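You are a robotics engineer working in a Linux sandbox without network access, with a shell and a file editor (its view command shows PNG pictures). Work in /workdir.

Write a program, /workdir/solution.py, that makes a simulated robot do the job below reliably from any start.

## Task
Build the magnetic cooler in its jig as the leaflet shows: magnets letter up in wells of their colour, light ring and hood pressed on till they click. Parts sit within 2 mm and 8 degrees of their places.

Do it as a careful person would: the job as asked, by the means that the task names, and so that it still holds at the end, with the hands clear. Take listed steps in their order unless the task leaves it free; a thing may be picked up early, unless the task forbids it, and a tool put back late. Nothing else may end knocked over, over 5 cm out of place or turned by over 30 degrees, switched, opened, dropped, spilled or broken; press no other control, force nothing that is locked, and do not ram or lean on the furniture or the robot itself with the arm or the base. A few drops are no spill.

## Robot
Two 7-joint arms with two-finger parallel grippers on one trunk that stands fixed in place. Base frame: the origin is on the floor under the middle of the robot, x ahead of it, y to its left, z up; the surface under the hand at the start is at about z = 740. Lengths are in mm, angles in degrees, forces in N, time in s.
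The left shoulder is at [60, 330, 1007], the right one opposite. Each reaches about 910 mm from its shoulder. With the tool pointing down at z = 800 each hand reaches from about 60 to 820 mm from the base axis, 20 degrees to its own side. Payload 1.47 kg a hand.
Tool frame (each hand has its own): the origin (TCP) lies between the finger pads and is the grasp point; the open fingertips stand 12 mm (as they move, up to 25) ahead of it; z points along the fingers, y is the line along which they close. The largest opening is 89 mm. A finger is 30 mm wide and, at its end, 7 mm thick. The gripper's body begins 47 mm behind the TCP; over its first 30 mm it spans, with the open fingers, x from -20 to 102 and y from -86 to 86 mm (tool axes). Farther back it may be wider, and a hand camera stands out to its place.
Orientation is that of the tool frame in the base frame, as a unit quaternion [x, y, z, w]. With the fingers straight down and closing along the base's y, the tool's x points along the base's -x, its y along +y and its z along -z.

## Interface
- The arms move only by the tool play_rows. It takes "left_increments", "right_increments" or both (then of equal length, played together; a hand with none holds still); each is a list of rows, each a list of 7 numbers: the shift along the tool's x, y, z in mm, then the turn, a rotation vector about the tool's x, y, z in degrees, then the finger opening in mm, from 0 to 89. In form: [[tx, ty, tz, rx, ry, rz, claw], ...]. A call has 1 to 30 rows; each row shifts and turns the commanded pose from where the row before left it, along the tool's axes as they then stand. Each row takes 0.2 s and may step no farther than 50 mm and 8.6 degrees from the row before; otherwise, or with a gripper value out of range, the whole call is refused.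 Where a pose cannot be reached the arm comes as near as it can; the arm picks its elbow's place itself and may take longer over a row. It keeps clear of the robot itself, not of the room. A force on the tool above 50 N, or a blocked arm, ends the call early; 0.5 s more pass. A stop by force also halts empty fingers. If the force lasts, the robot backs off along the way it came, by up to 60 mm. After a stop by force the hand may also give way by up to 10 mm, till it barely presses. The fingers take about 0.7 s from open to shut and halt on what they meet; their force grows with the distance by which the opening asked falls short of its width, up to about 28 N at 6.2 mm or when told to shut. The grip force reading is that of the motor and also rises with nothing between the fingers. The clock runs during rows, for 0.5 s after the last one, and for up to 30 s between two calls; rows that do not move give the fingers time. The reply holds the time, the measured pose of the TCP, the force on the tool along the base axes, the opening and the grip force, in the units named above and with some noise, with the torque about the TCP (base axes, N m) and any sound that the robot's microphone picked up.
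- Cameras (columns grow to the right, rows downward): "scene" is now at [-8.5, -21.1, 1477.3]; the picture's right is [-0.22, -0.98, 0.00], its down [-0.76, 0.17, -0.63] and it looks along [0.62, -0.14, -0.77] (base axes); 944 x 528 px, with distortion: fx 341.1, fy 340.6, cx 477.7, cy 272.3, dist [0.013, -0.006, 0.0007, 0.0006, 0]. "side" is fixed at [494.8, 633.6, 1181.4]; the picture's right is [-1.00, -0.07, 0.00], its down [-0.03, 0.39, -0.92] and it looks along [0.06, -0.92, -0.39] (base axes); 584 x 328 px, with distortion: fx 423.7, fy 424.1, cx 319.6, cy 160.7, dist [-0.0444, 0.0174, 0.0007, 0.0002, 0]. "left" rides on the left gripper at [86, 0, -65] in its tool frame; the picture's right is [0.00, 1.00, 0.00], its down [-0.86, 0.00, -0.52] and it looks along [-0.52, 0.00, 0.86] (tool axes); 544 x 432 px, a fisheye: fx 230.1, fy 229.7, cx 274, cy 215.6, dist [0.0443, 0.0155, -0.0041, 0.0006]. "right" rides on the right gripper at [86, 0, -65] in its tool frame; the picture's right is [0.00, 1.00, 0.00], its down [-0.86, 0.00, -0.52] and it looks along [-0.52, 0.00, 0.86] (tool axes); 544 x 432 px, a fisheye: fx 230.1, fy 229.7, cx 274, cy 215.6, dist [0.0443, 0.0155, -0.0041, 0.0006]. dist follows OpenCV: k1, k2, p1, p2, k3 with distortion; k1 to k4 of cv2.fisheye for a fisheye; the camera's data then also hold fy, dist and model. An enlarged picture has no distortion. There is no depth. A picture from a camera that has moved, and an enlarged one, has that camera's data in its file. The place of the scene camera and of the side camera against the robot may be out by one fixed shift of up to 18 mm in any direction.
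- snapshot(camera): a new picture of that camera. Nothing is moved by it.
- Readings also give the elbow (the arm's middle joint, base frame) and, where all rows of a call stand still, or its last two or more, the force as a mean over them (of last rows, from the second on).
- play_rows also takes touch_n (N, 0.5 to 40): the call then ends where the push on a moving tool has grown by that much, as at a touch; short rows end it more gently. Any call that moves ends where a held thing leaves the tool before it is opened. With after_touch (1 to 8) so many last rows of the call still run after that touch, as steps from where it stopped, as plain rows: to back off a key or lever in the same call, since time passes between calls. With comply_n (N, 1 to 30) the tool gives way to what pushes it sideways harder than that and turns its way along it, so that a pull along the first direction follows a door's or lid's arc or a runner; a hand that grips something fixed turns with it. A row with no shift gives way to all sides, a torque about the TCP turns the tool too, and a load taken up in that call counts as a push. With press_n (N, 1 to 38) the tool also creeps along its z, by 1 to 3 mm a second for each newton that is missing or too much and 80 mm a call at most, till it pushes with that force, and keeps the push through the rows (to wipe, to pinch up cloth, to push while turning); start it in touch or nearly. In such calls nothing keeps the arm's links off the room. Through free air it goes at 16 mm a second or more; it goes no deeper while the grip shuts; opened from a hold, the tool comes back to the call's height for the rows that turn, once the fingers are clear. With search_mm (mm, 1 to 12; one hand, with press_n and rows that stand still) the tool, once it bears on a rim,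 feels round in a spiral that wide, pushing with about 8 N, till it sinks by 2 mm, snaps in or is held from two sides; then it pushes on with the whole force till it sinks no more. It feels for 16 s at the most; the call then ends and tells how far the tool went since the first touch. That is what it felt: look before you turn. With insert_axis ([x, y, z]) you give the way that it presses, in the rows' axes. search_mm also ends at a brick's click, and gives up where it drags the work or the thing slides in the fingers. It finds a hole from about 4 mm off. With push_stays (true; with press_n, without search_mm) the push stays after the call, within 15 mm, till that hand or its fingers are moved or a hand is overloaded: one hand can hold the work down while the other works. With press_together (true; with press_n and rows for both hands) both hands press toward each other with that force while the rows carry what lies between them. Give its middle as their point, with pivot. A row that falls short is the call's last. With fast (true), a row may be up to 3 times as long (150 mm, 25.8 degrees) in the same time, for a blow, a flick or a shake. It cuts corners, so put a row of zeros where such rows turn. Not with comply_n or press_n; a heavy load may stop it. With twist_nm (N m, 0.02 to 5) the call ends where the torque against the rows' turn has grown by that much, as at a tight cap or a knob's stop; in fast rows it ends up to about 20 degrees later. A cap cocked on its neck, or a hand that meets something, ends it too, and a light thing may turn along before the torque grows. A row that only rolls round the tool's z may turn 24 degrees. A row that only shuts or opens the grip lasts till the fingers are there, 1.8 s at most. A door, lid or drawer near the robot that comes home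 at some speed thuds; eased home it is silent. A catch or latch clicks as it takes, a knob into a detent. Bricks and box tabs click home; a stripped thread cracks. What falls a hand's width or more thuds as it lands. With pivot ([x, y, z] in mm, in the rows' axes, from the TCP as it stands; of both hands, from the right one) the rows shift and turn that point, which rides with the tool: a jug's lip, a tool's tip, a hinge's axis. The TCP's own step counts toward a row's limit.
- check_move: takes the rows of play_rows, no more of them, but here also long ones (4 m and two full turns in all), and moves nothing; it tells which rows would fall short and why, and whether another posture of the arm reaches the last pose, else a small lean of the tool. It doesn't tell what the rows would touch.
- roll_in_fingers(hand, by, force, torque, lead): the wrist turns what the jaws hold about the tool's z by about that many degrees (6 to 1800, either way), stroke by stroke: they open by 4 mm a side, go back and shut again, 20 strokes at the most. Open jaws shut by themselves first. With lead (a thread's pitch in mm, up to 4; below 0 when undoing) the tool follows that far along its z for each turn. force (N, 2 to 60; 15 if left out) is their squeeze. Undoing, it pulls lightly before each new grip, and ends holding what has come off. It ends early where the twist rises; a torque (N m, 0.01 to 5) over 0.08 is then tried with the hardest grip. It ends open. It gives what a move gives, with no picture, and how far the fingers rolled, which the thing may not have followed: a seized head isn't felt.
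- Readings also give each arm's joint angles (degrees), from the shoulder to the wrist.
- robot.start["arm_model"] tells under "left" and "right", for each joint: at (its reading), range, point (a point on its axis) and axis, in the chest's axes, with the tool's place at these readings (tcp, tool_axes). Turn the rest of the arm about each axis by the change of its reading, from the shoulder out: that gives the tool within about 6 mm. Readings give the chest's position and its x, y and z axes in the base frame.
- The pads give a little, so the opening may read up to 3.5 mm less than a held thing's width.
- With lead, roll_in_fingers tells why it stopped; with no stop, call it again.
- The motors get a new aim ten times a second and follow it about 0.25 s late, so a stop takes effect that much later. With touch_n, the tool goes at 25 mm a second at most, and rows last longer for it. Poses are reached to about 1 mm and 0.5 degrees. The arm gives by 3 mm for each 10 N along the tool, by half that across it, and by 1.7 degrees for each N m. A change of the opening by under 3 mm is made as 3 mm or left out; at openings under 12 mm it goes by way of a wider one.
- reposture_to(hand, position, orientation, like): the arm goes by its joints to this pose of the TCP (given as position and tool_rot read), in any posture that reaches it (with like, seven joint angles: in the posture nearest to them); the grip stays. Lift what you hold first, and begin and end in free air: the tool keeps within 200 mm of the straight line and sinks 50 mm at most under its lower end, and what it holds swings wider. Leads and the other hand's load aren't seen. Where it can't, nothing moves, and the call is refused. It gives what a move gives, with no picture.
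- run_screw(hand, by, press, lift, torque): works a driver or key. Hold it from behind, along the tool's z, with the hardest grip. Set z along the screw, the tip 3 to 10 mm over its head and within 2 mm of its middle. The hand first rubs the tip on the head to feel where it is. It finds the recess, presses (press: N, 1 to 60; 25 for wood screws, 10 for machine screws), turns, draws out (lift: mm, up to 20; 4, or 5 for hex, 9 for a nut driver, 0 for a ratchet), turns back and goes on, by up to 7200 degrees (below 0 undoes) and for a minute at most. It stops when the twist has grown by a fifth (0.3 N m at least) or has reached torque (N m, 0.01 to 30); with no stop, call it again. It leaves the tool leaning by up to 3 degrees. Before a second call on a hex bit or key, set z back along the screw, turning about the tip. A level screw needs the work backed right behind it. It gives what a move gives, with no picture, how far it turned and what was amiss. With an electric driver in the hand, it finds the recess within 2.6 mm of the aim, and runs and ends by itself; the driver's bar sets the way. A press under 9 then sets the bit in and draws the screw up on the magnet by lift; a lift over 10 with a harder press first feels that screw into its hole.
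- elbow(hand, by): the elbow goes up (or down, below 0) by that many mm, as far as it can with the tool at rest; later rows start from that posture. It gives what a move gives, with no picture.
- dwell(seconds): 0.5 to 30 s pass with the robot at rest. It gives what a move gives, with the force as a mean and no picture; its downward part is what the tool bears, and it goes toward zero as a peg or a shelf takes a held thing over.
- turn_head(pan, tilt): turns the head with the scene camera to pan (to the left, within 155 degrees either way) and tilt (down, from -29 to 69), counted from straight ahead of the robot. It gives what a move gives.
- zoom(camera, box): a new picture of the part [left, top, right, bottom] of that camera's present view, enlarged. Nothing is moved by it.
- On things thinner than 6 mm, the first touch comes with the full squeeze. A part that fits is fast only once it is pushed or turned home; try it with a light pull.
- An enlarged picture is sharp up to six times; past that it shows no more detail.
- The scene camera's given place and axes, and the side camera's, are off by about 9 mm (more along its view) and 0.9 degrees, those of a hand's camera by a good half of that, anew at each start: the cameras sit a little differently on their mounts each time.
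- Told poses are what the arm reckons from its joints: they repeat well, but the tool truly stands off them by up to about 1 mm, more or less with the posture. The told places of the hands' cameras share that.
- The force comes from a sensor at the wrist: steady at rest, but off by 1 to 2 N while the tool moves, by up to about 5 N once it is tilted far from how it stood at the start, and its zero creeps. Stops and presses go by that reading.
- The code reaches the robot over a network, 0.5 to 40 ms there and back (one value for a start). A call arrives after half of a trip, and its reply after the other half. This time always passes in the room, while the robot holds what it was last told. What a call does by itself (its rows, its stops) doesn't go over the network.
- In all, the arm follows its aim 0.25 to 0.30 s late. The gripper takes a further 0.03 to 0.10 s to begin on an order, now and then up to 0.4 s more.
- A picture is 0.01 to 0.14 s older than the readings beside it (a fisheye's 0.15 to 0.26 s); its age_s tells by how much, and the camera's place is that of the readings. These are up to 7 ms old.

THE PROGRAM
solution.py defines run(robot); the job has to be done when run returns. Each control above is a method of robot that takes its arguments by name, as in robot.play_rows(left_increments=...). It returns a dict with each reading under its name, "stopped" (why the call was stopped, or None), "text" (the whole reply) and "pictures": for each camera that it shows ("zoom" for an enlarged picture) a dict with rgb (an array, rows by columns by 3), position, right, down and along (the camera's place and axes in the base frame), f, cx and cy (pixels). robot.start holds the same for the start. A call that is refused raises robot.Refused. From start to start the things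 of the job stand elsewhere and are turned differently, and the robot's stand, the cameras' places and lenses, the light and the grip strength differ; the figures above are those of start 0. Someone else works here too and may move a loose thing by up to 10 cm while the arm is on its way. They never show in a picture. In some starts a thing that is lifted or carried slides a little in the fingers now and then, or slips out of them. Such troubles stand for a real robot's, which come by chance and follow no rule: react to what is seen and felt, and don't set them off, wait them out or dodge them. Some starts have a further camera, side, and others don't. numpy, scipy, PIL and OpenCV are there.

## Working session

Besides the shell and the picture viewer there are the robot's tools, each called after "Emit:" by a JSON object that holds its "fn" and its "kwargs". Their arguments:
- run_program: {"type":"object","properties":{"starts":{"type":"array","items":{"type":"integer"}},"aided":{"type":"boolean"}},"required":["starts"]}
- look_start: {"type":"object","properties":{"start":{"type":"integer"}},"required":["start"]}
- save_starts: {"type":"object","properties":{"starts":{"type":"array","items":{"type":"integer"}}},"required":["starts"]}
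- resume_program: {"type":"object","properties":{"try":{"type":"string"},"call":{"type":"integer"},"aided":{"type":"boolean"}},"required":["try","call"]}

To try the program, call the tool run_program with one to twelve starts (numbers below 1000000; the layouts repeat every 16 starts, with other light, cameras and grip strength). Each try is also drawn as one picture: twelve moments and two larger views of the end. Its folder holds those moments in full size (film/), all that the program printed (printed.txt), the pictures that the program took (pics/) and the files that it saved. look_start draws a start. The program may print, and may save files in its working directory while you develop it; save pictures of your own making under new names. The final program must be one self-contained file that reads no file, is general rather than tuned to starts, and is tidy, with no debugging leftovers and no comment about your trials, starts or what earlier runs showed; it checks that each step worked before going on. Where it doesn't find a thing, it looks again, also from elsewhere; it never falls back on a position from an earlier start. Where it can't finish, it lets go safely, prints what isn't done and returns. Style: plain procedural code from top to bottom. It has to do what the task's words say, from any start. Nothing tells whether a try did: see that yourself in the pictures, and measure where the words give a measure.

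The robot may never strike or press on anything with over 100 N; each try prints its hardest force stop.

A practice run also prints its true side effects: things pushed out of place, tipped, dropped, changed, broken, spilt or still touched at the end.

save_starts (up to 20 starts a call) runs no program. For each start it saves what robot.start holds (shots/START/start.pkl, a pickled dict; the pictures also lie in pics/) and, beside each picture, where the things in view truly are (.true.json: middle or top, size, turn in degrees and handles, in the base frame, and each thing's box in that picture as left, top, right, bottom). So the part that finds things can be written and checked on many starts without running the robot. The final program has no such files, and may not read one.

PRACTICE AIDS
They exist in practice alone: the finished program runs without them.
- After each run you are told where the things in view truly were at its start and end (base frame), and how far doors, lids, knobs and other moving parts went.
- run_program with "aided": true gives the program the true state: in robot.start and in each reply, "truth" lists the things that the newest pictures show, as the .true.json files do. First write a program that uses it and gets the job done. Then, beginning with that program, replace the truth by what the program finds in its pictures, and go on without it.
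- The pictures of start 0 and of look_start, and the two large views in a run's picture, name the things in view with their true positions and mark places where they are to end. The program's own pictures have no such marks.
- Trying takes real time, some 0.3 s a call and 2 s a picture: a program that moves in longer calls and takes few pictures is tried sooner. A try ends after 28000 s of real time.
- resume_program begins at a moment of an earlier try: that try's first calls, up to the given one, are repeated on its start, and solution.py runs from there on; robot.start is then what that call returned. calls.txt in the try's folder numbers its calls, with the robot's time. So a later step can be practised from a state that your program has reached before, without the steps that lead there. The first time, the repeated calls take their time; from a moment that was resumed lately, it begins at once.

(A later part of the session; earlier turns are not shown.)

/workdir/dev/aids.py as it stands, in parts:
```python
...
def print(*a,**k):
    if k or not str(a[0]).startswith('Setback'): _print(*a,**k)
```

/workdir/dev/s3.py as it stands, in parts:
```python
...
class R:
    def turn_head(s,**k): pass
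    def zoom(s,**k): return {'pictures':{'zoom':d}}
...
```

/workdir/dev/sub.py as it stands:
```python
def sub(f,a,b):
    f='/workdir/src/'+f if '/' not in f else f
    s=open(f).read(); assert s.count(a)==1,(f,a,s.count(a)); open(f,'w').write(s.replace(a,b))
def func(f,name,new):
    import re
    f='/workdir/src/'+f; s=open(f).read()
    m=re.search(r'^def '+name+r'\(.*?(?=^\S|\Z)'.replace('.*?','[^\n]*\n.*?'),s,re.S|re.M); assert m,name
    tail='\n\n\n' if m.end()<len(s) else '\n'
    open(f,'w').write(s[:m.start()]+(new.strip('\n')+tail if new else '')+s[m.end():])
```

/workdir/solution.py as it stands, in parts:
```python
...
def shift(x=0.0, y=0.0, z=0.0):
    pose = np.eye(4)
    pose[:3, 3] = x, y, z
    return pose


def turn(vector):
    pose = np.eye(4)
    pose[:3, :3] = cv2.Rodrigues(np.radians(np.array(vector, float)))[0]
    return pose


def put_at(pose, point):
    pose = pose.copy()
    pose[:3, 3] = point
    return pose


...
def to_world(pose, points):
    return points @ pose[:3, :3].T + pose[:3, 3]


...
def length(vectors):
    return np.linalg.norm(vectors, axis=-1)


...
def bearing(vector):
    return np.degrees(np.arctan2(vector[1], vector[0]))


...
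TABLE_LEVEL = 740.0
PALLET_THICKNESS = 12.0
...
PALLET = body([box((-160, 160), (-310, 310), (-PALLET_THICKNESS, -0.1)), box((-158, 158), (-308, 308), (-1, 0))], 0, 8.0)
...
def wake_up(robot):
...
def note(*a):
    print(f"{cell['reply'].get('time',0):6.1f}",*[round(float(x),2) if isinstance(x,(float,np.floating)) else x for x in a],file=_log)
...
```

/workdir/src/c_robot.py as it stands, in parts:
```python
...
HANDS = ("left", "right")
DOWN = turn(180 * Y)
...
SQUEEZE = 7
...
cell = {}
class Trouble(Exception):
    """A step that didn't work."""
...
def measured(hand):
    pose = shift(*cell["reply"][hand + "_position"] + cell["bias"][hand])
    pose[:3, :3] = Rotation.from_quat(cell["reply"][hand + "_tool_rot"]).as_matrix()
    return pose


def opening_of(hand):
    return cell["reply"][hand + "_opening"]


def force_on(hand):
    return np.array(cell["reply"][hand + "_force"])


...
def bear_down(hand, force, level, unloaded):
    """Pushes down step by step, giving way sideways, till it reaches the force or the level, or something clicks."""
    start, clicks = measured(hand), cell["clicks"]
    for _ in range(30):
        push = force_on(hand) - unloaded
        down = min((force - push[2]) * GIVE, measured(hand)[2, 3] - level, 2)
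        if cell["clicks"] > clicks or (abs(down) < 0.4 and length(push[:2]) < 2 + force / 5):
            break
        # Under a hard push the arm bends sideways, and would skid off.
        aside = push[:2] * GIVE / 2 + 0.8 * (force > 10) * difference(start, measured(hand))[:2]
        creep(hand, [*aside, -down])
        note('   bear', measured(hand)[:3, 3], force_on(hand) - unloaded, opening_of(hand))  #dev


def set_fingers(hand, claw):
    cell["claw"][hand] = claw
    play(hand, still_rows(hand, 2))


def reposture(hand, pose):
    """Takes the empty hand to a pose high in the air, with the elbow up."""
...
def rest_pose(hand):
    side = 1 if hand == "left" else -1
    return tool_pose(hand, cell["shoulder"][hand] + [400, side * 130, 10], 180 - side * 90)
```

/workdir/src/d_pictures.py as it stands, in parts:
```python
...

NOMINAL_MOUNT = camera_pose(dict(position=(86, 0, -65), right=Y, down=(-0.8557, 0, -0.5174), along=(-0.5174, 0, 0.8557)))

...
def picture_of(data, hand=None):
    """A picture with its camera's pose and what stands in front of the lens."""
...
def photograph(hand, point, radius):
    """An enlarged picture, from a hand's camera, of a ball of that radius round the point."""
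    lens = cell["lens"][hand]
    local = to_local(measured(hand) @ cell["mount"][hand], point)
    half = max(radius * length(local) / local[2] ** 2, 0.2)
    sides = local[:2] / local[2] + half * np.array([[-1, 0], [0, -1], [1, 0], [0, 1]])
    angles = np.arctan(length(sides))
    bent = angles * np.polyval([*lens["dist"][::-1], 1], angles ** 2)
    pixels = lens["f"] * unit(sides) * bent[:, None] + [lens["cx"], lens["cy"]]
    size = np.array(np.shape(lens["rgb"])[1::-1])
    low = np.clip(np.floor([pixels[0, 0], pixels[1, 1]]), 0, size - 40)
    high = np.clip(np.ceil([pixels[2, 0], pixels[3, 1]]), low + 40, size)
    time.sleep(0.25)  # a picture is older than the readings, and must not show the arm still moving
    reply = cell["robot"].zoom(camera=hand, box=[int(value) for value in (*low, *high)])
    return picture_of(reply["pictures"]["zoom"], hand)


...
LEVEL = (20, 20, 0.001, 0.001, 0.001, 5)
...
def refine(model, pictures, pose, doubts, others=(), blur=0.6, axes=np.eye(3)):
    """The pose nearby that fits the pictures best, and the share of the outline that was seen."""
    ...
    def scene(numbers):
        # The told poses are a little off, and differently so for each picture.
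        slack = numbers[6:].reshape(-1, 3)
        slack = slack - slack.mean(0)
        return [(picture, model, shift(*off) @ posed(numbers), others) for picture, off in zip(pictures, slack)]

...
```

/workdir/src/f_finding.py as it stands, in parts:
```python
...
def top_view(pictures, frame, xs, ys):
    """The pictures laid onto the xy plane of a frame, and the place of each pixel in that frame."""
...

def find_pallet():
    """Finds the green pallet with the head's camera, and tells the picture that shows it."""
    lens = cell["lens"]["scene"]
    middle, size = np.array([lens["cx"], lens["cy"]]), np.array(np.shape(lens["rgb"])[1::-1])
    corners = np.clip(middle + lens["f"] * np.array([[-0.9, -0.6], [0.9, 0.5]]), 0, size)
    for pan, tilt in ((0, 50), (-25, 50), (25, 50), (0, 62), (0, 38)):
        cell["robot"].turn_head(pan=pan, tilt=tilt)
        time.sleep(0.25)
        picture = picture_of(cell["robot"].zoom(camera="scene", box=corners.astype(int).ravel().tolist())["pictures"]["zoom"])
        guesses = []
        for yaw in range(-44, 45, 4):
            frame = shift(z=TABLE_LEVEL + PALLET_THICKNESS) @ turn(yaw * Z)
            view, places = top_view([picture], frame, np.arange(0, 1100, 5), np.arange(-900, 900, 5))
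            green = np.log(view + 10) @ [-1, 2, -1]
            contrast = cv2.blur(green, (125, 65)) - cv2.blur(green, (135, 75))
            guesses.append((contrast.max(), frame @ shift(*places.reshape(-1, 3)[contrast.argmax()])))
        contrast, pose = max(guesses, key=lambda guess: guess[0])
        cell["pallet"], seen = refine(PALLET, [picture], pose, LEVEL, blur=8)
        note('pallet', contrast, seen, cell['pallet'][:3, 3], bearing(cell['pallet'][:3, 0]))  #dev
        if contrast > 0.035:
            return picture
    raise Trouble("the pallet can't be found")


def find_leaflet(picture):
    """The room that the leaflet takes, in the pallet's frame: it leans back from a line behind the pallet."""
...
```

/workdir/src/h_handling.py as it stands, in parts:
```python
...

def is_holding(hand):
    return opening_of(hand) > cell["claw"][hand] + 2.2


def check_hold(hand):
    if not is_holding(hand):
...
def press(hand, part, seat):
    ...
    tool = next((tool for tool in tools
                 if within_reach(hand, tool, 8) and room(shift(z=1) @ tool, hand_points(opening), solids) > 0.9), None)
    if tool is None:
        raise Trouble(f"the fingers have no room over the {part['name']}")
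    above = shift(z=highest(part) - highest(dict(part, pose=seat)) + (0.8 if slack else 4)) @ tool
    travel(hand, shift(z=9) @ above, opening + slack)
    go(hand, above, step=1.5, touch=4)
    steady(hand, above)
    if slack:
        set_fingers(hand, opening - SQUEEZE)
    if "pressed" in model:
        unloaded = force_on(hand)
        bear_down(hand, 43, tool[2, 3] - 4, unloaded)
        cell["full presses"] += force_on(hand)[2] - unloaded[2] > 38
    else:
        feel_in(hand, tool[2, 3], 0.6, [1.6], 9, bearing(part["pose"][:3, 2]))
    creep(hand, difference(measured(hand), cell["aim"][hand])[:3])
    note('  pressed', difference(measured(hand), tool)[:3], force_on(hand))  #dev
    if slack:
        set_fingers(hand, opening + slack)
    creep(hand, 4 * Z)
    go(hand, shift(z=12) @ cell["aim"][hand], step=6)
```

View /tmp/a.png

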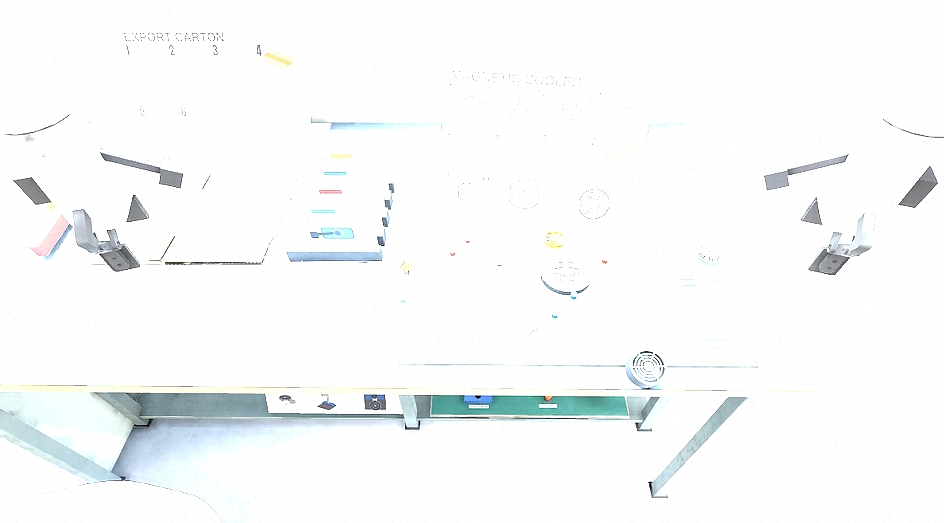

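```bash
cd /workdir && rm -f /tmp/a.png; python3 - <<'E'
import cv2,numpy as np,glob
d='runs/030_start64/pics/'
ims=[cv2.imread(d+f'000_{c}.png') for c in ('scene','side','left','right')]
top=np.hstack([ims[0],cv2.copyMakeBorder(ims[1],0,200,0,0,0)])
bot=np.hstack(ims[2:]);bot=cv2.copyMakeBorder(bot,0,0,0,top.shape[1]-bot.shape[1],0)
cv2.imwrite('/tmp/a.png',np.vstack([top,bot]))
r=[]
for f in sorted(set(glob.glob('runs/*/pics/000_scene.png')+glob.glob('shots/*/pics/*scene.png'))):
    s=int(f.split('/')[1].split('start')[-1])
    r.append((s,tuple(int(100*(cv2.imread(f.replace('scene',c)).min(-1)>248).mean()) for c in('scene','left','right'))))
print(sorted(dict(r).items()))
E
```

```text
[(0, (0, 1, 0)), (1, (1, 0, 0)), (2, (0, 0, 0)), (3, (4, 0, 0)), (4, (3, 2, 0)), (5, (3, 0, 0)), (6, (0, 0, 0)), (7, (0, 0, 0)), (8, (5, 0, 0)), (9, (0, 0, 0)), (10, (2, 0, 2)), (11, (0, 0, 0)), (12, (0, 0, 0)), (13, (1, 0, 0)), (14, (0, 0, 0)), (15, (2, 0, 0)), (16, (0, 0, 0)), (20, (0, 0, 0)), (21, (1, 0, 0)), (22, (0, 0, 0)), (23, (2, 0, 0)), (25, (1, 0, 0)), (26, (0, 0, 0)), (29, (0, 0, 0)), (31, (1, 0, 0)), (32, (3, 0, 0)), (33, (0, 2, 0)), (34, (3, 0, 0)), (35, (0, 0, 0)), (40, (0, 0, 3)), (43, (1, 0, 2)), (44, (0, 0, 0)), (46, (0, 1, 0)), (47, (3, 0, 3)), (52, (0, 0, 0)), (53, (0, 0, 0)), (54, (3, 2, 3)), (55, (8, 0, 0)), (57, (3, 0, 0)), (58, (0, 0, 0)), (61, (1, 0, 0)), (64, (89, 0, 0)), (66, (0, 1, 0)), (67, (0, 0, 0)), (72, (1, 0, 0)), (76, (0, 2, 0)), (78, (2, 0, 0)), (79, (4, 1, 0))]
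```

View /tmp/a.png

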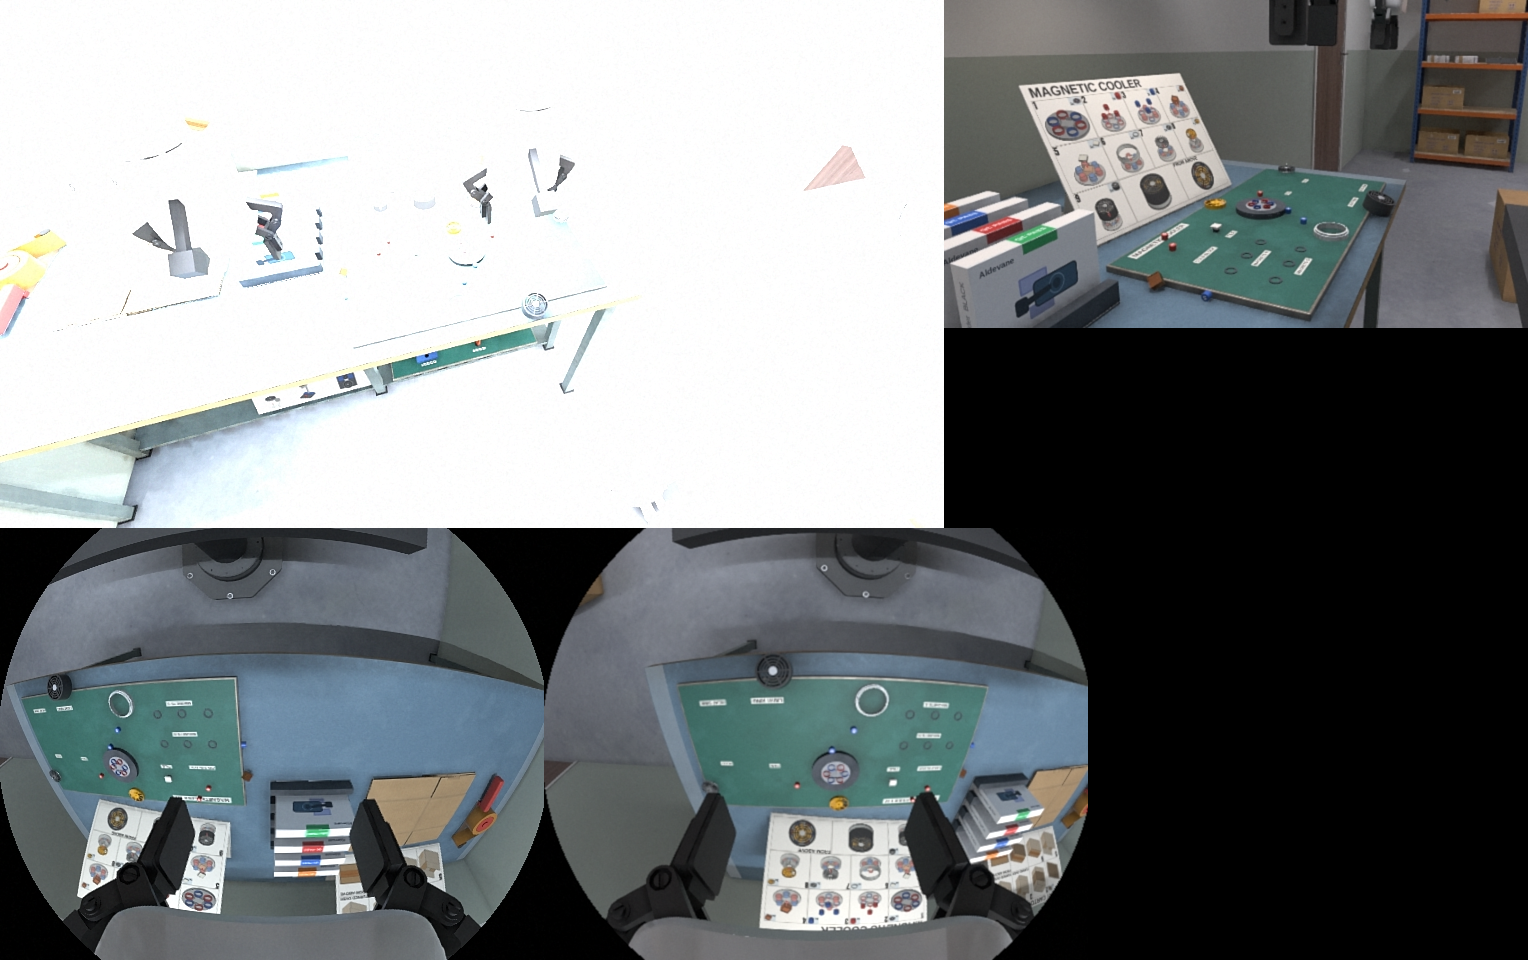

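Emit:
{"fn": "save_starts", "kwargs": {"starts": [80,81,82,83,84,85,86,87,88,89,90,91,92,93,94,95,96,97,98,99]}}

```text
shots/80: start.pkl, pics/000_scene.true.json, pics/000_right.true.json, pics/000_left.true.json, pics/000_side.true.json
shots/81: start.pkl, pics/000_scene.true.json, pics/000_right.true.json, pics/000_left.true.json, pics/000_side.true.json
shots/82: start.pkl, pics/000_scene.true.json, pics/000_right.true.json, pics/000_left.true.json, pics/000_side.true.json
shots/83: start.pkl, pics/000_scene.true.json, pics/000_right.true.json, pics/000_left.true.json, pics/000_side.true.json
shots/84: start.pkl, pics/000_scene.true.json, pics/000_right.true.json, pics/000_left.true.json, pics/000_side.true.json
shots/85: start.pkl, pics/000_scene.true.json, pics/000_right.true.json, pics/000_left.true.json, pics/000_side.true.json
shots/86: start.pkl, pics/000_scene.true.json, pics/000_right.true.json, pics/000_left.true.json, pics/000_side.true.json
shots/87: start.pkl, pics/000_scene.true.json, pics/000_right.true.json, pics/000_left.true.json, pics/000_side.true.json
shots/88: start.pkl, pics/000_scene.true.json, pics/000_right.true.json, pics/000_left.true.json, pics/000_side.true.json
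shots/89: start.pkl, pics/000_scene.true.json, pics/000_right.true.json, pics/000_left.true.json, pics/000_side.true.json
shots/90: start.pkl, pics/000_scene.true.json, pics/000_right.true.json, pics/000_left.true.json, pics/000_side.true.json
shots/91: start.pkl, pics/000_scene.true.json, pics/000_right.true.json, pics/000_left.true.json, pics/000_side.true.json
shots/92: start.pkl, pics/000_scene.true.json, pics/000_right.true.json, pics/000_left.true.json, pics/000_side.true.json
shots/93: start.pkl, pics/000_scene.true.json, pics/000_right.true.json, pics/000_left.true.json, pics/000_side.true.json
shots/94: start.pkl, pics/000_scene.true.json, pics/000_right.true.json, pics/000_left.true.json, pics/000_side.true.json
shots/95: start.pkl, pics/000_scene.true.json, pics/000_right.true.json, pics/000_left.true.json, pics/000_side.true.json
shots/96: start.pkl, pics/000_scene.true.json, pics/000_right.true.json, pics/000_left.true.json, pics/000_side.true.json
shots/97: start.pkl, pics/000_scene.true.json, pics/000_right.true.json, pics/000_left.true.json, pics/000_side.true.json
shots/98: start.pkl, pics/000_scene.true.json, pics/000_right.true.json, pics/000_left.true.json, pics/000_side.true.json
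shots/99: start.pkl, pics/000_scene.true.json, pics/000_right.true.json, pics/000_left.true.json, pics/000_side.true.json
```

```bash
cd /workdir && cat > dev/cams.py <<'E'
import cv2,numpy as np,glob,sys
R={}
for f in sorted(set(glob.glob('runs/*/pics/000_scene.png')+glob.glob('shots/*/pics/*scene.png'))):
    s=int(f.split('/')[1].split('start')[-1])
    if s in R: continue
    R[s]={}
    for c in('scene','left','right','side'):
        im=cv2.imread(f.replace('scene',c))
        if im is None: continue
        h,w=im.shape[:2];im=im[h//5:-h//5,w//5:-w//5].astype(np.float32);g=im.mean(-1)
        R[s][c]=(g.mean(),100*(im.min(-1)>248).mean(),np.median(np.abs(cv2.Laplacian(g,-1))),np.percentile(np.abs(cv2.Laplacian(g,-1)),99.5),100*np.log(im[...,0].mean()/im[...,2].mean()))
print(len(R))
for c in('scene','left','right','side'):
    S=[s for s in R if c in R[s]];A=np.array([R[s][c] for s in S])
    print(c,len(S))
    for k,n in enumerate(('mean','white','grain','sharp','b/r')):
        o=A[:,k].argsort();print('  ',n,[(S[i],round(float(A[i,k]))) for i in o[:3]],round(float(np.median(A[:,k]))),[(S[i],round(float(A[i,k]))) for i in o[-5:]])
E
python3 dev/cams.py
```

```text
68
scene 68
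   mean [(46, 82), (89, 83), (14, 84)] 95 [(32, 116), (90, 120), (22, 121), (55, 123), (64, 247)]
   white [(0, 0), (14, 0), (12, 0)] 0 [(95, 2), (93, 2), (55, 4), (32, 4), (64, 89)]
   grain [(44, 2), (16, 2), (64, 2)] 3 [(1, 5), (43, 5), (12, 6), (32, 6), (8, 6)]
   sharp [(46, 71), (84, 73), (61, 76)] 131 [(8, 178), (82, 180), (22, 196), (78, 206), (1, 208)]
   b/r [(64, 1), (95, 2), (7, 3)] 13 [(31, 20), (83, 21), (10, 22), (1, 22), (80, 27)]
left 68
   mean [(92, 79), (85, 94), (29, 101)] 113 [(66, 127), (4, 129), (96, 130), (76, 133), (54, 136)]
   white [(14, 0), (15, 0), (1, 0)] 0 [(0, 2), (99, 2), (4, 2), (76, 3), (54, 6)]
   grain [(94, 2), (90, 2), (86, 2)] 3 [(67, 6), (7, 6), (79, 6), (54, 6), (31, 6)]
   sharp [(92, 26), (95, 36), (90, 37)] 79 [(4, 158), (3, 159), (83, 164), (20, 167), (99, 178)]
   b/r [(83, 12), (96, 13), (84, 14)] 23 [(35, 30), (6, 33), (57, 34), (47, 38), (92, 48)]
right 68
   mean [(81, 85), (78, 86), (58, 88)] 108 [(10, 124), (40, 124), (43, 124), (54, 132), (95, 140)]
   white [(12, 0), (16, 0), (5, 0)] 0 [(47, 2), (10, 3), (40, 3), (54, 5), (95, 8)]
   grain [(89, 2), (92, 2), (93, 2)] 3 [(2, 6), (32, 6), (91, 6), (7, 6), (57, 6)]
   sharp [(93, 33), (3, 36), (80, 39)] 80 [(97, 137), (82, 148), (2, 148), (57, 155), (47, 173)]
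   b/r [(55, -2), (87, 3), (52, 10)] 20 [(54, 27), (99, 27), (44, 28), (0, 35), (4, 37)]
side 68
   mean [(53, 86), (34, 87), (58, 94)] 115 [(32, 134), (80, 134), (44, 135), (6, 136), (98, 137)]
   white [(2, 0), (7, 0), (20, 0)] 0 [(6, 4), (4, 4), (98, 5), (32, 6), (16, 7)]
   grain [(89, 2), (83, 2), (7, 2)] 4 [(25, 6), (87, 7), (40, 7), (4, 7), (99, 8)]
   sharp [(34, 72), (91, 87), (7, 92)] 140 [(4, 210), (12, 222), (95, 228), (86, 230), (99, 242)]
   b/r [(94, 2), (81, 2), (64, 3)] 13 [(15, 20), (10, 21), (89, 22), (20, 22), (22, 22)]
```

Emit:
{"fn": "save_starts", "kwargs": {"starts": [64,101,102,103,104,105,106,107,108,109,110,111,112,113,114,115,116,117,118,119]}}

```text
shots/64: start.pkl, pics/000_scene.true.json, pics/000_right.true.json, pics/000_left.true.json, pics/000_side.true.json
shots/101: start.pkl, pics/000_scene.true.json, pics/000_right.true.json, pics/000_left.true.json, pics/000_side.true.json
shots/102: start.pkl, pics/000_scene.true.json, pics/000_right.true.json, pics/000_left.true.json, pics/000_side.true.json
shots/103: start.pkl, pics/000_scene.true.json, pics/000_right.true.json, pics/000_left.true.json, pics/000_side.true.json
shots/104: start.pkl, pics/000_scene.true.json, pics/000_right.true.json, pics/000_left.true.json, pics/000_side.true.json
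shots/105: start.pkl, pics/000_scene.true.json, pics/000_right.true.json, pics/000_left.true.json, pics/000_side.true.json
shots/106: start.pkl, pics/000_scene.true.json, pics/000_right.true.json, pics/000_left.true.json, pics/000_side.true.json
shots/107: start.pkl, pics/000_scene.true.json, pics/000_right.true.json, pics/000_left.true.json, pics/000_side.true.json
shots/108: start.pkl, pics/000_scene.true.json, pics/000_right.true.json, pics/000_left.true.json, pics/000_side.true.json
shots/109: start.pkl, pics/000_scene.true.json, pics/000_right.true.json, pics/000_left.true.json, pics/000_side.true.json
shots/110: start.pkl, pics/000_scene.true.json, pics/000_right.true.json, pics/000_left.true.json, pics/000_side.true.json
shots/111: start.pkl, pics/000_scene.true.json, pics/000_right.true.json, pics/000_left.true.json, pics/000_side.true.json
shots/112: start.pkl, pics/000_scene.true.json, pics/000_right.true.json, pics/000_left.true.json, pics/000_side.true.json
shots/113: start.pkl, pics/000_scene.true.json, pics/000_right.true.json, pics/000_left.true.json, pics/000_side.true.json
shots/114: start.pkl, pics/000_scene.true.json, pics/000_right.true.json, pics/000_left.true.json, pics/000_side.true.json
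shots/115: start.pkl, pics/000_scene.true.json, pics/000_right.true.json, pics/000_left.true.json, pics/000_side.true.json
shots/116: start.pkl, pics/000_scene.true.json, pics/000_right.true.json, pics/000_left.true.json, pics/000_side.true.json
shots/117: start.pkl, pics/000_scene.true.json, pics/000_right.true.json, pics/000_left.true.json, pics/000_side.true.json
shots/118: start.pkl, pics/000_scene.true.json, pics/000_right.true.json, pics/000_left.true.json, pics/000_side.true.json
shots/119: start.pkl, pics/000_scene.true.json, pics/000_right.true.json, pics/000_left.true.json, pics/000_side.true.json
```

Emit:
{"fn": "save_starts", "kwargs": {"starts": [120,121,122,123,124,125,126,127,128,129,130,131,132,133,134,135,136,137,138,139]}}

```text
shots/120: start.pkl, pics/000_scene.true.json, pics/000_right.true.json, pics/000_left.true.json, pics/000_side.true.json
shots/121: start.pkl, pics/000_scene.true.json, pics/000_right.true.json, pics/000_left.true.json, pics/000_side.true.json
shots/122: start.pkl, pics/000_scene.true.json, pics/000_right.true.json, pics/000_left.true.json, pics/000_side.true.json
shots/123: start.pkl, pics/000_scene.true.json, pics/000_right.true.json, pics/000_left.true.json, pics/000_side.true.json
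shots/124: start.pkl, pics/000_scene.true.json, pics/000_right.true.json, pics/000_left.true.json, pics/000_side.true.json
shots/125: start.pkl, pics/000_scene.true.json, pics/000_right.true.json, pics/000_left.true.json, pics/000_side.true.json
shots/126: start.pkl, pics/000_scene.true.json, pics/000_right.true.json, pics/000_left.true.json, pics/000_side.true.json
shots/127: start.pkl, pics/000_scene.true.json, pics/000_right.true.json, pics/000_left.true.json, pics/000_side.true.json
shots/128: start.pkl, pics/000_scene.true.json, pics/000_right.true.json, pics/000_left.true.json, pics/000_side.true.json
shots/129: start.pkl, pics/000_scene.true.json, pics/000_right.true.json, pics/000_left.true.json, pics/000_side.true.json
shots/130: start.pkl, pics/000_scene.true.json, pics/000_right.true.json, pics/000_left.true.json, pics/000_side.true.json
shots/131: start.pkl, pics/000_scene.true.json, pics/000_right.true.json, pics/000_left.true.json, pics/000_side.true.json
shots/132: start.pkl, pics/000_scene.true.json, pics/000_right.true.json, pics/000_left.true.json, pics/000_side.true.json
shots/133: start.pkl, pics/000_scene.true.json, pics/000_right.true.json, pics/000_left.true.json, pics/000_side.true.json
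shots/134: start.pkl, pics/000_scene.true.json, pics/000_right.true.json, pics/000_left.true.json, pics/000_side.true.json
shots/135: start.pkl, pics/000_scene.true.json, pics/000_right.true.json, pics/000_left.true.json, pics/000_side.true.json
shots/136: start.pkl, pics/000_scene.true.json, pics/000_right.true.json, pics/000_left.true.json, pics/000_side.true.json
shots/137: start.pkl, pics/000_scene.true.json, pics/000_right.true.json, pics/000_left.true.json, pics/000_side.true.json
shots/138: start.pkl, pics/000_scene.true.json, pics/000_right.true.json, pics/000_left.true.json, pics/000_side.true.json
shots/139: start.pkl, pics/000_scene.true.json, pics/000_right.true.json, pics/000_left.true.json, pics/000_side.true.json
```

Emit:
{"fn": "save_starts", "kwargs": {"starts": [140,141,142,143,144,145,146,147,148,149,150,151,152,153,154,155,156,157,158,159]}}

```text
shots/140: start.pkl, pics/000_scene.true.json, pics/000_right.true.json, pics/000_left.true.json, pics/000_side.true.json
shots/141: start.pkl, pics/000_scene.true.json, pics/000_right.true.json, pics/000_left.true.json, pics/000_side.true.json
shots/142: start.pkl, pics/000_scene.true.json, pics/000_right.true.json, pics/000_left.true.json, pics/000_side.true.json
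shots/143: start.pkl, pics/000_scene.true.json, pics/000_right.true.json, pics/000_left.true.json, pics/000_side.true.json
shots/144: start.pkl, pics/000_scene.true.json, pics/000_right.true.json, pics/000_left.true.json, pics/000_side.true.json
shots/145: start.pkl, pics/000_scene.true.json, pics/000_right.true.json, pics/000_left.true.json, pics/000_side.true.json
shots/146: start.pkl, pics/000_scene.true.json, pics/000_right.true.json, pics/000_left.true.json, pics/000_side.true.json
shots/147: start.pkl, pics/000_scene.true.json, pics/000_right.true.json, pics/000_left.true.json, pics/000_side.true.json
shots/148: start.pkl, pics/000_scene.true.json, pics/000_right.true.json, pics/000_left.true.json, pics/000_side.true.json
shots/149: start.pkl, pics/000_scene.true.json, pics/000_right.true.json, pics/000_left.true.json, pics/000_side.true.json
shots/150: start.pkl, pics/000_scene.true.json, pics/000_right.true.json, pics/000_left.true.json, pics/000_side.true.json
shots/151: start.pkl, pics/000_scene.true.json, pics/000_right.true.json, pics/000_left.true.json, pics/000_side.true.json
shots/152: start.pkl, pics/000_scene.true.json, pics/000_right.true.json, pics/000_left.true.json, pics/000_side.true.json
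shots/153: start.pkl, pics/000_scene.true.json, pics/000_right.true.json, pics/000_left.true.json, pics/000_side.true.json
shots/154: start.pkl, pics/000_scene.true.json, pics/000_right.true.json, pics/000_left.true.json, pics/000_side.true.json
shots/155: start.pkl, pics/000_scene.true.json, pics/000_right.true.json, pics/000_left.true.json, pics/000_side.true.json
shots/156: start.pkl, pics/000_scene.true.json, pics/000_right.true.json, pics/000_left.true.json, pics/000_side.true.json
shots/157: start.pkl, pics/000_scene.true.json, pics/000_right.true.json, pics/000_left.true.json, pics/000_side.true.json
shots/158: start.pkl, pics/000_scene.true.json, pics/000_right.true.json, pics/000_left.true.json, pics/000_side.true.json
shots/159: start.pkl, pics/000_scene.true.json, pics/000_right.true.json, pics/000_left.true.json, pics/000_side.true.json
```

```bash
cd /workdir && python3 dev/cams.py | grep -v "grain"
```

```text
127
scene 127
   mean [(105, 73), (46, 82), (89, 83)] 97 [(22, 121), (55, 123), (101, 123), (141, 135), (64, 247)]
   white [(0, 0), (14, 0), (12, 0)] 0 [(101, 3), (55, 4), (32, 4), (141, 8), (64, 89)]
   sharp [(103, 70), (46, 71), (144, 72)] 126 [(131, 189), (141, 191), (22, 196), (78, 206), (1, 208)]
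   b/r [(110, 0), (64, 1), (95, 2)] 13 [(145, 21), (10, 22), (1, 22), (130, 23), (80, 27)]
left 127
   mean [(92, 79), (153, 85), (146, 92)] 113 [(158, 136), (54, 136), (128, 137), (144, 138), (127, 142)]
   white [(14, 0), (15, 0), (1, 0)] 0 [(144, 3), (127, 5), (152, 5), (158, 6), (54, 6)]
   sharp [(92, 26), (125, 32), (146, 35)] 79 [(4, 158), (3, 159), (83, 164), (20, 167), (99, 178)]
   b/r [(152, 12), (83, 12), (96, 13)] 23 [(6, 33), (117, 34), (57, 34), (47, 38), (92, 48)]
right 127
   mean [(81, 85), (78, 86), (58, 88)] 108 [(43, 124), (102, 125), (114, 128), (54, 132), (95, 140)]
   white [(12, 0), (16, 0), (5, 0)] 0 [(10, 3), (40, 3), (102, 4), (54, 5), (95, 8)]
   sharp [(93, 33), (3, 36), (80, 39)] 81 [(57, 155), (111, 169), (47, 173), (135, 175), (150, 184)]
   b/r [(55, -2), (87, 3), (142, 8)] 20 [(152, 28), (129, 28), (44, 28), (0, 35), (4, 37)]
side 127
   mean [(53, 86), (34, 87), (124, 89)] 114 [(98, 137), (159, 137), (130, 137), (131, 141), (108, 144)]
   white [(2, 0), (7, 0), (20, 0)] 0 [(98, 5), (130, 5), (32, 6), (16, 7), (159, 8)]
   sharp [(34, 72), (124, 83), (107, 84)] 140 [(95, 228), (155, 228), (86, 230), (105, 237), (99, 242)]
   b/r [(145, 0), (94, 2), (81, 2)] 13 [(22, 22), (102, 23), (142, 24), (109, 26), (107, 29)]
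```

```bash
cd /workdir/dev && cat b.sh && PYTHONPATH=. python3 - <<'E'
from sub import *
func('f_finding.py','find_pallet','''
def wide_views():
    """Pictures of the whole work place, one after another: from the head, and then from each hand held high."""
    lens = cell["lens"]["scene"]
    middle, size = np.array([lens["cx"], lens["cy"]]), np.array(np.shape(lens["rgb"])[1::-1])
    corners = np.clip(middle + lens["f"] * np.array([[-0.9, -0.6], [0.9, 0.5]]), 0, size).astype(int)
    for pan in (0, -25, 25):
        cell["robot"].turn_head(pan=pan, tilt=50)
        time.sleep(PICTURE_AGE)
        yield picture_of(cell["robot"].zoom(camera="scene", box=corners.ravel().tolist())["pictures"]["zoom"])
    for hand, side in (("right", -1), ("left", 1)):
        reposture(hand, put_at(DOWN, cell["shoulder"][hand] + [370, -side * 230, 80]))
        picture = photograph(hand, np.r_[measured(hand)[:2, 3] + [170, 0], TABLE_LEVEL], 620)
        reposture(hand, rest_pose(hand))
        yield picture


def find_pallet():
    """Finds the green pallet, and tells the picture that shows it."""
    for picture in wide_views():
        guesses = []
        for yaw in range(-44, 45, 4):
            frame = shift(z=TABLE_LEVEL + PALLET_THICKNESS) @ turn(yaw * Z)
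            view, places = top_view([picture], frame, np.arange(0, 1100, 5), np.arange(-900, 900, 5))
            green = np.log(view + 10) @ [-1, 2, -1]
            contrast = cv2.blur(green, (125, 65)) - cv2.blur(green, (135, 75))
            guesses.append((contrast.max(), frame @ shift(*places.reshape(-1, 3)[contrast.argmax()])))
        contrast, pose = max(guesses, key=lambda guess: guess[0])
        note('pallet', contrast, pose[:3, 3], bearing(pose[:3, 0]))  #dev
        if contrast > 0.035:
            cell["pallet"], _ = refine(PALLET, [picture], pose, LEVEL, blur=8)
            return picture
    raise Trouble("the pallet can't be found")
''')
sub('d_pictures.py','''    time.sleep(0.25)  # a picture is older than the readings, and must not show the arm still moving
''','''    time.sleep(PICTURE_AGE)
''')
sub('d_pictures.py','''NOMINAL_MOUNT = camera''','''PICTURE_AGE = 0.25  # s; a picture is older than the readings, and must not show the robot still moving
NOMINAL_MOUNT = camera''')
# guard
func('h_handling.py','is_holding','')
sub('c_robot.py','''def force_on(hand):''','''def is_holding(hand):
    return opening_of(hand) > cell["claw"][hand] + 2.2


def force_on(hand):''')
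sub('c_robot.py','''    """Pushes down step by step, giving way sideways, till it reaches the force or the level, or something clicks."""
    start, clicks = measured(hand), cell["clicks"]
''','''    """Pushes down step by step, giving way sideways, up to the force or the level. A click or a lost hold ends it too."""
    start, clicks, held = measured(hand), cell["clicks"], is_holding(hand)
''')
sub('c_robot.py','''        if cell["clicks"] > clicks or (abs(down) < 0.4 and length(push[:2]) < 2 + force / 5):
''','''        settled = abs(down) < 0.4 and length(push[:2]) < 2 + force / 5
        if settled or cell["clicks"] > clicks or (held and not is_holding(hand)):
''')
sub('h_handling.py','''    if slack:
        set_fingers(hand, opening - SQUEEZE)
    if "pressed" in model:
''','''    if slack:
        set_fingers(hand, opening - SQUEEZE)
        if not is_holding(hand):
            raise Trouble(f"the fingers slid off the {part['name']}")
    if "pressed" in model:
''')
E
cd .. && bash dev/b.sh && cat >> solution.py <<'E'

def run(robot):
    global wide_views
    wake_up(robot)
    for hand in HANDS:
        reposture(hand, rest_pose(hand))
    P=list(wide_views())
    for p in P[:1]+P[3:]:
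        wide_views=lambda:[p]
        try:
            L=find_leaflet(find_pallet());q=cell['pallet']@L['pose']
            print(cell['pallet'][:2,3].round(),round(bearing(cell['pallet'][:3,0]),1),to_world(q,-100*X)[:2].round(),round(bearing(q[:3,1])-180),round(L['half'][1]))
        except Trouble as t: print(t)
E
```

```text
cd /workdir; cat src/*.py dev/aids.py > solution.py; python3 - <<'F'
import solution,builtins,dis,types
def names(c):
    for i in dis.get_instructions(c):
        if i.opname=='LOAD_GLOBAL': yield i.argval
    for k in c.co_consts:
        if isinstance(k,types.CodeType): yield from names(k)
N=set(names(compile(open('solution.py').read(),'s','exec')))
print('undefined',[n for n in N if not hasattr(solution,n) and not hasattr(builtins,n)])
F
undefined []
```

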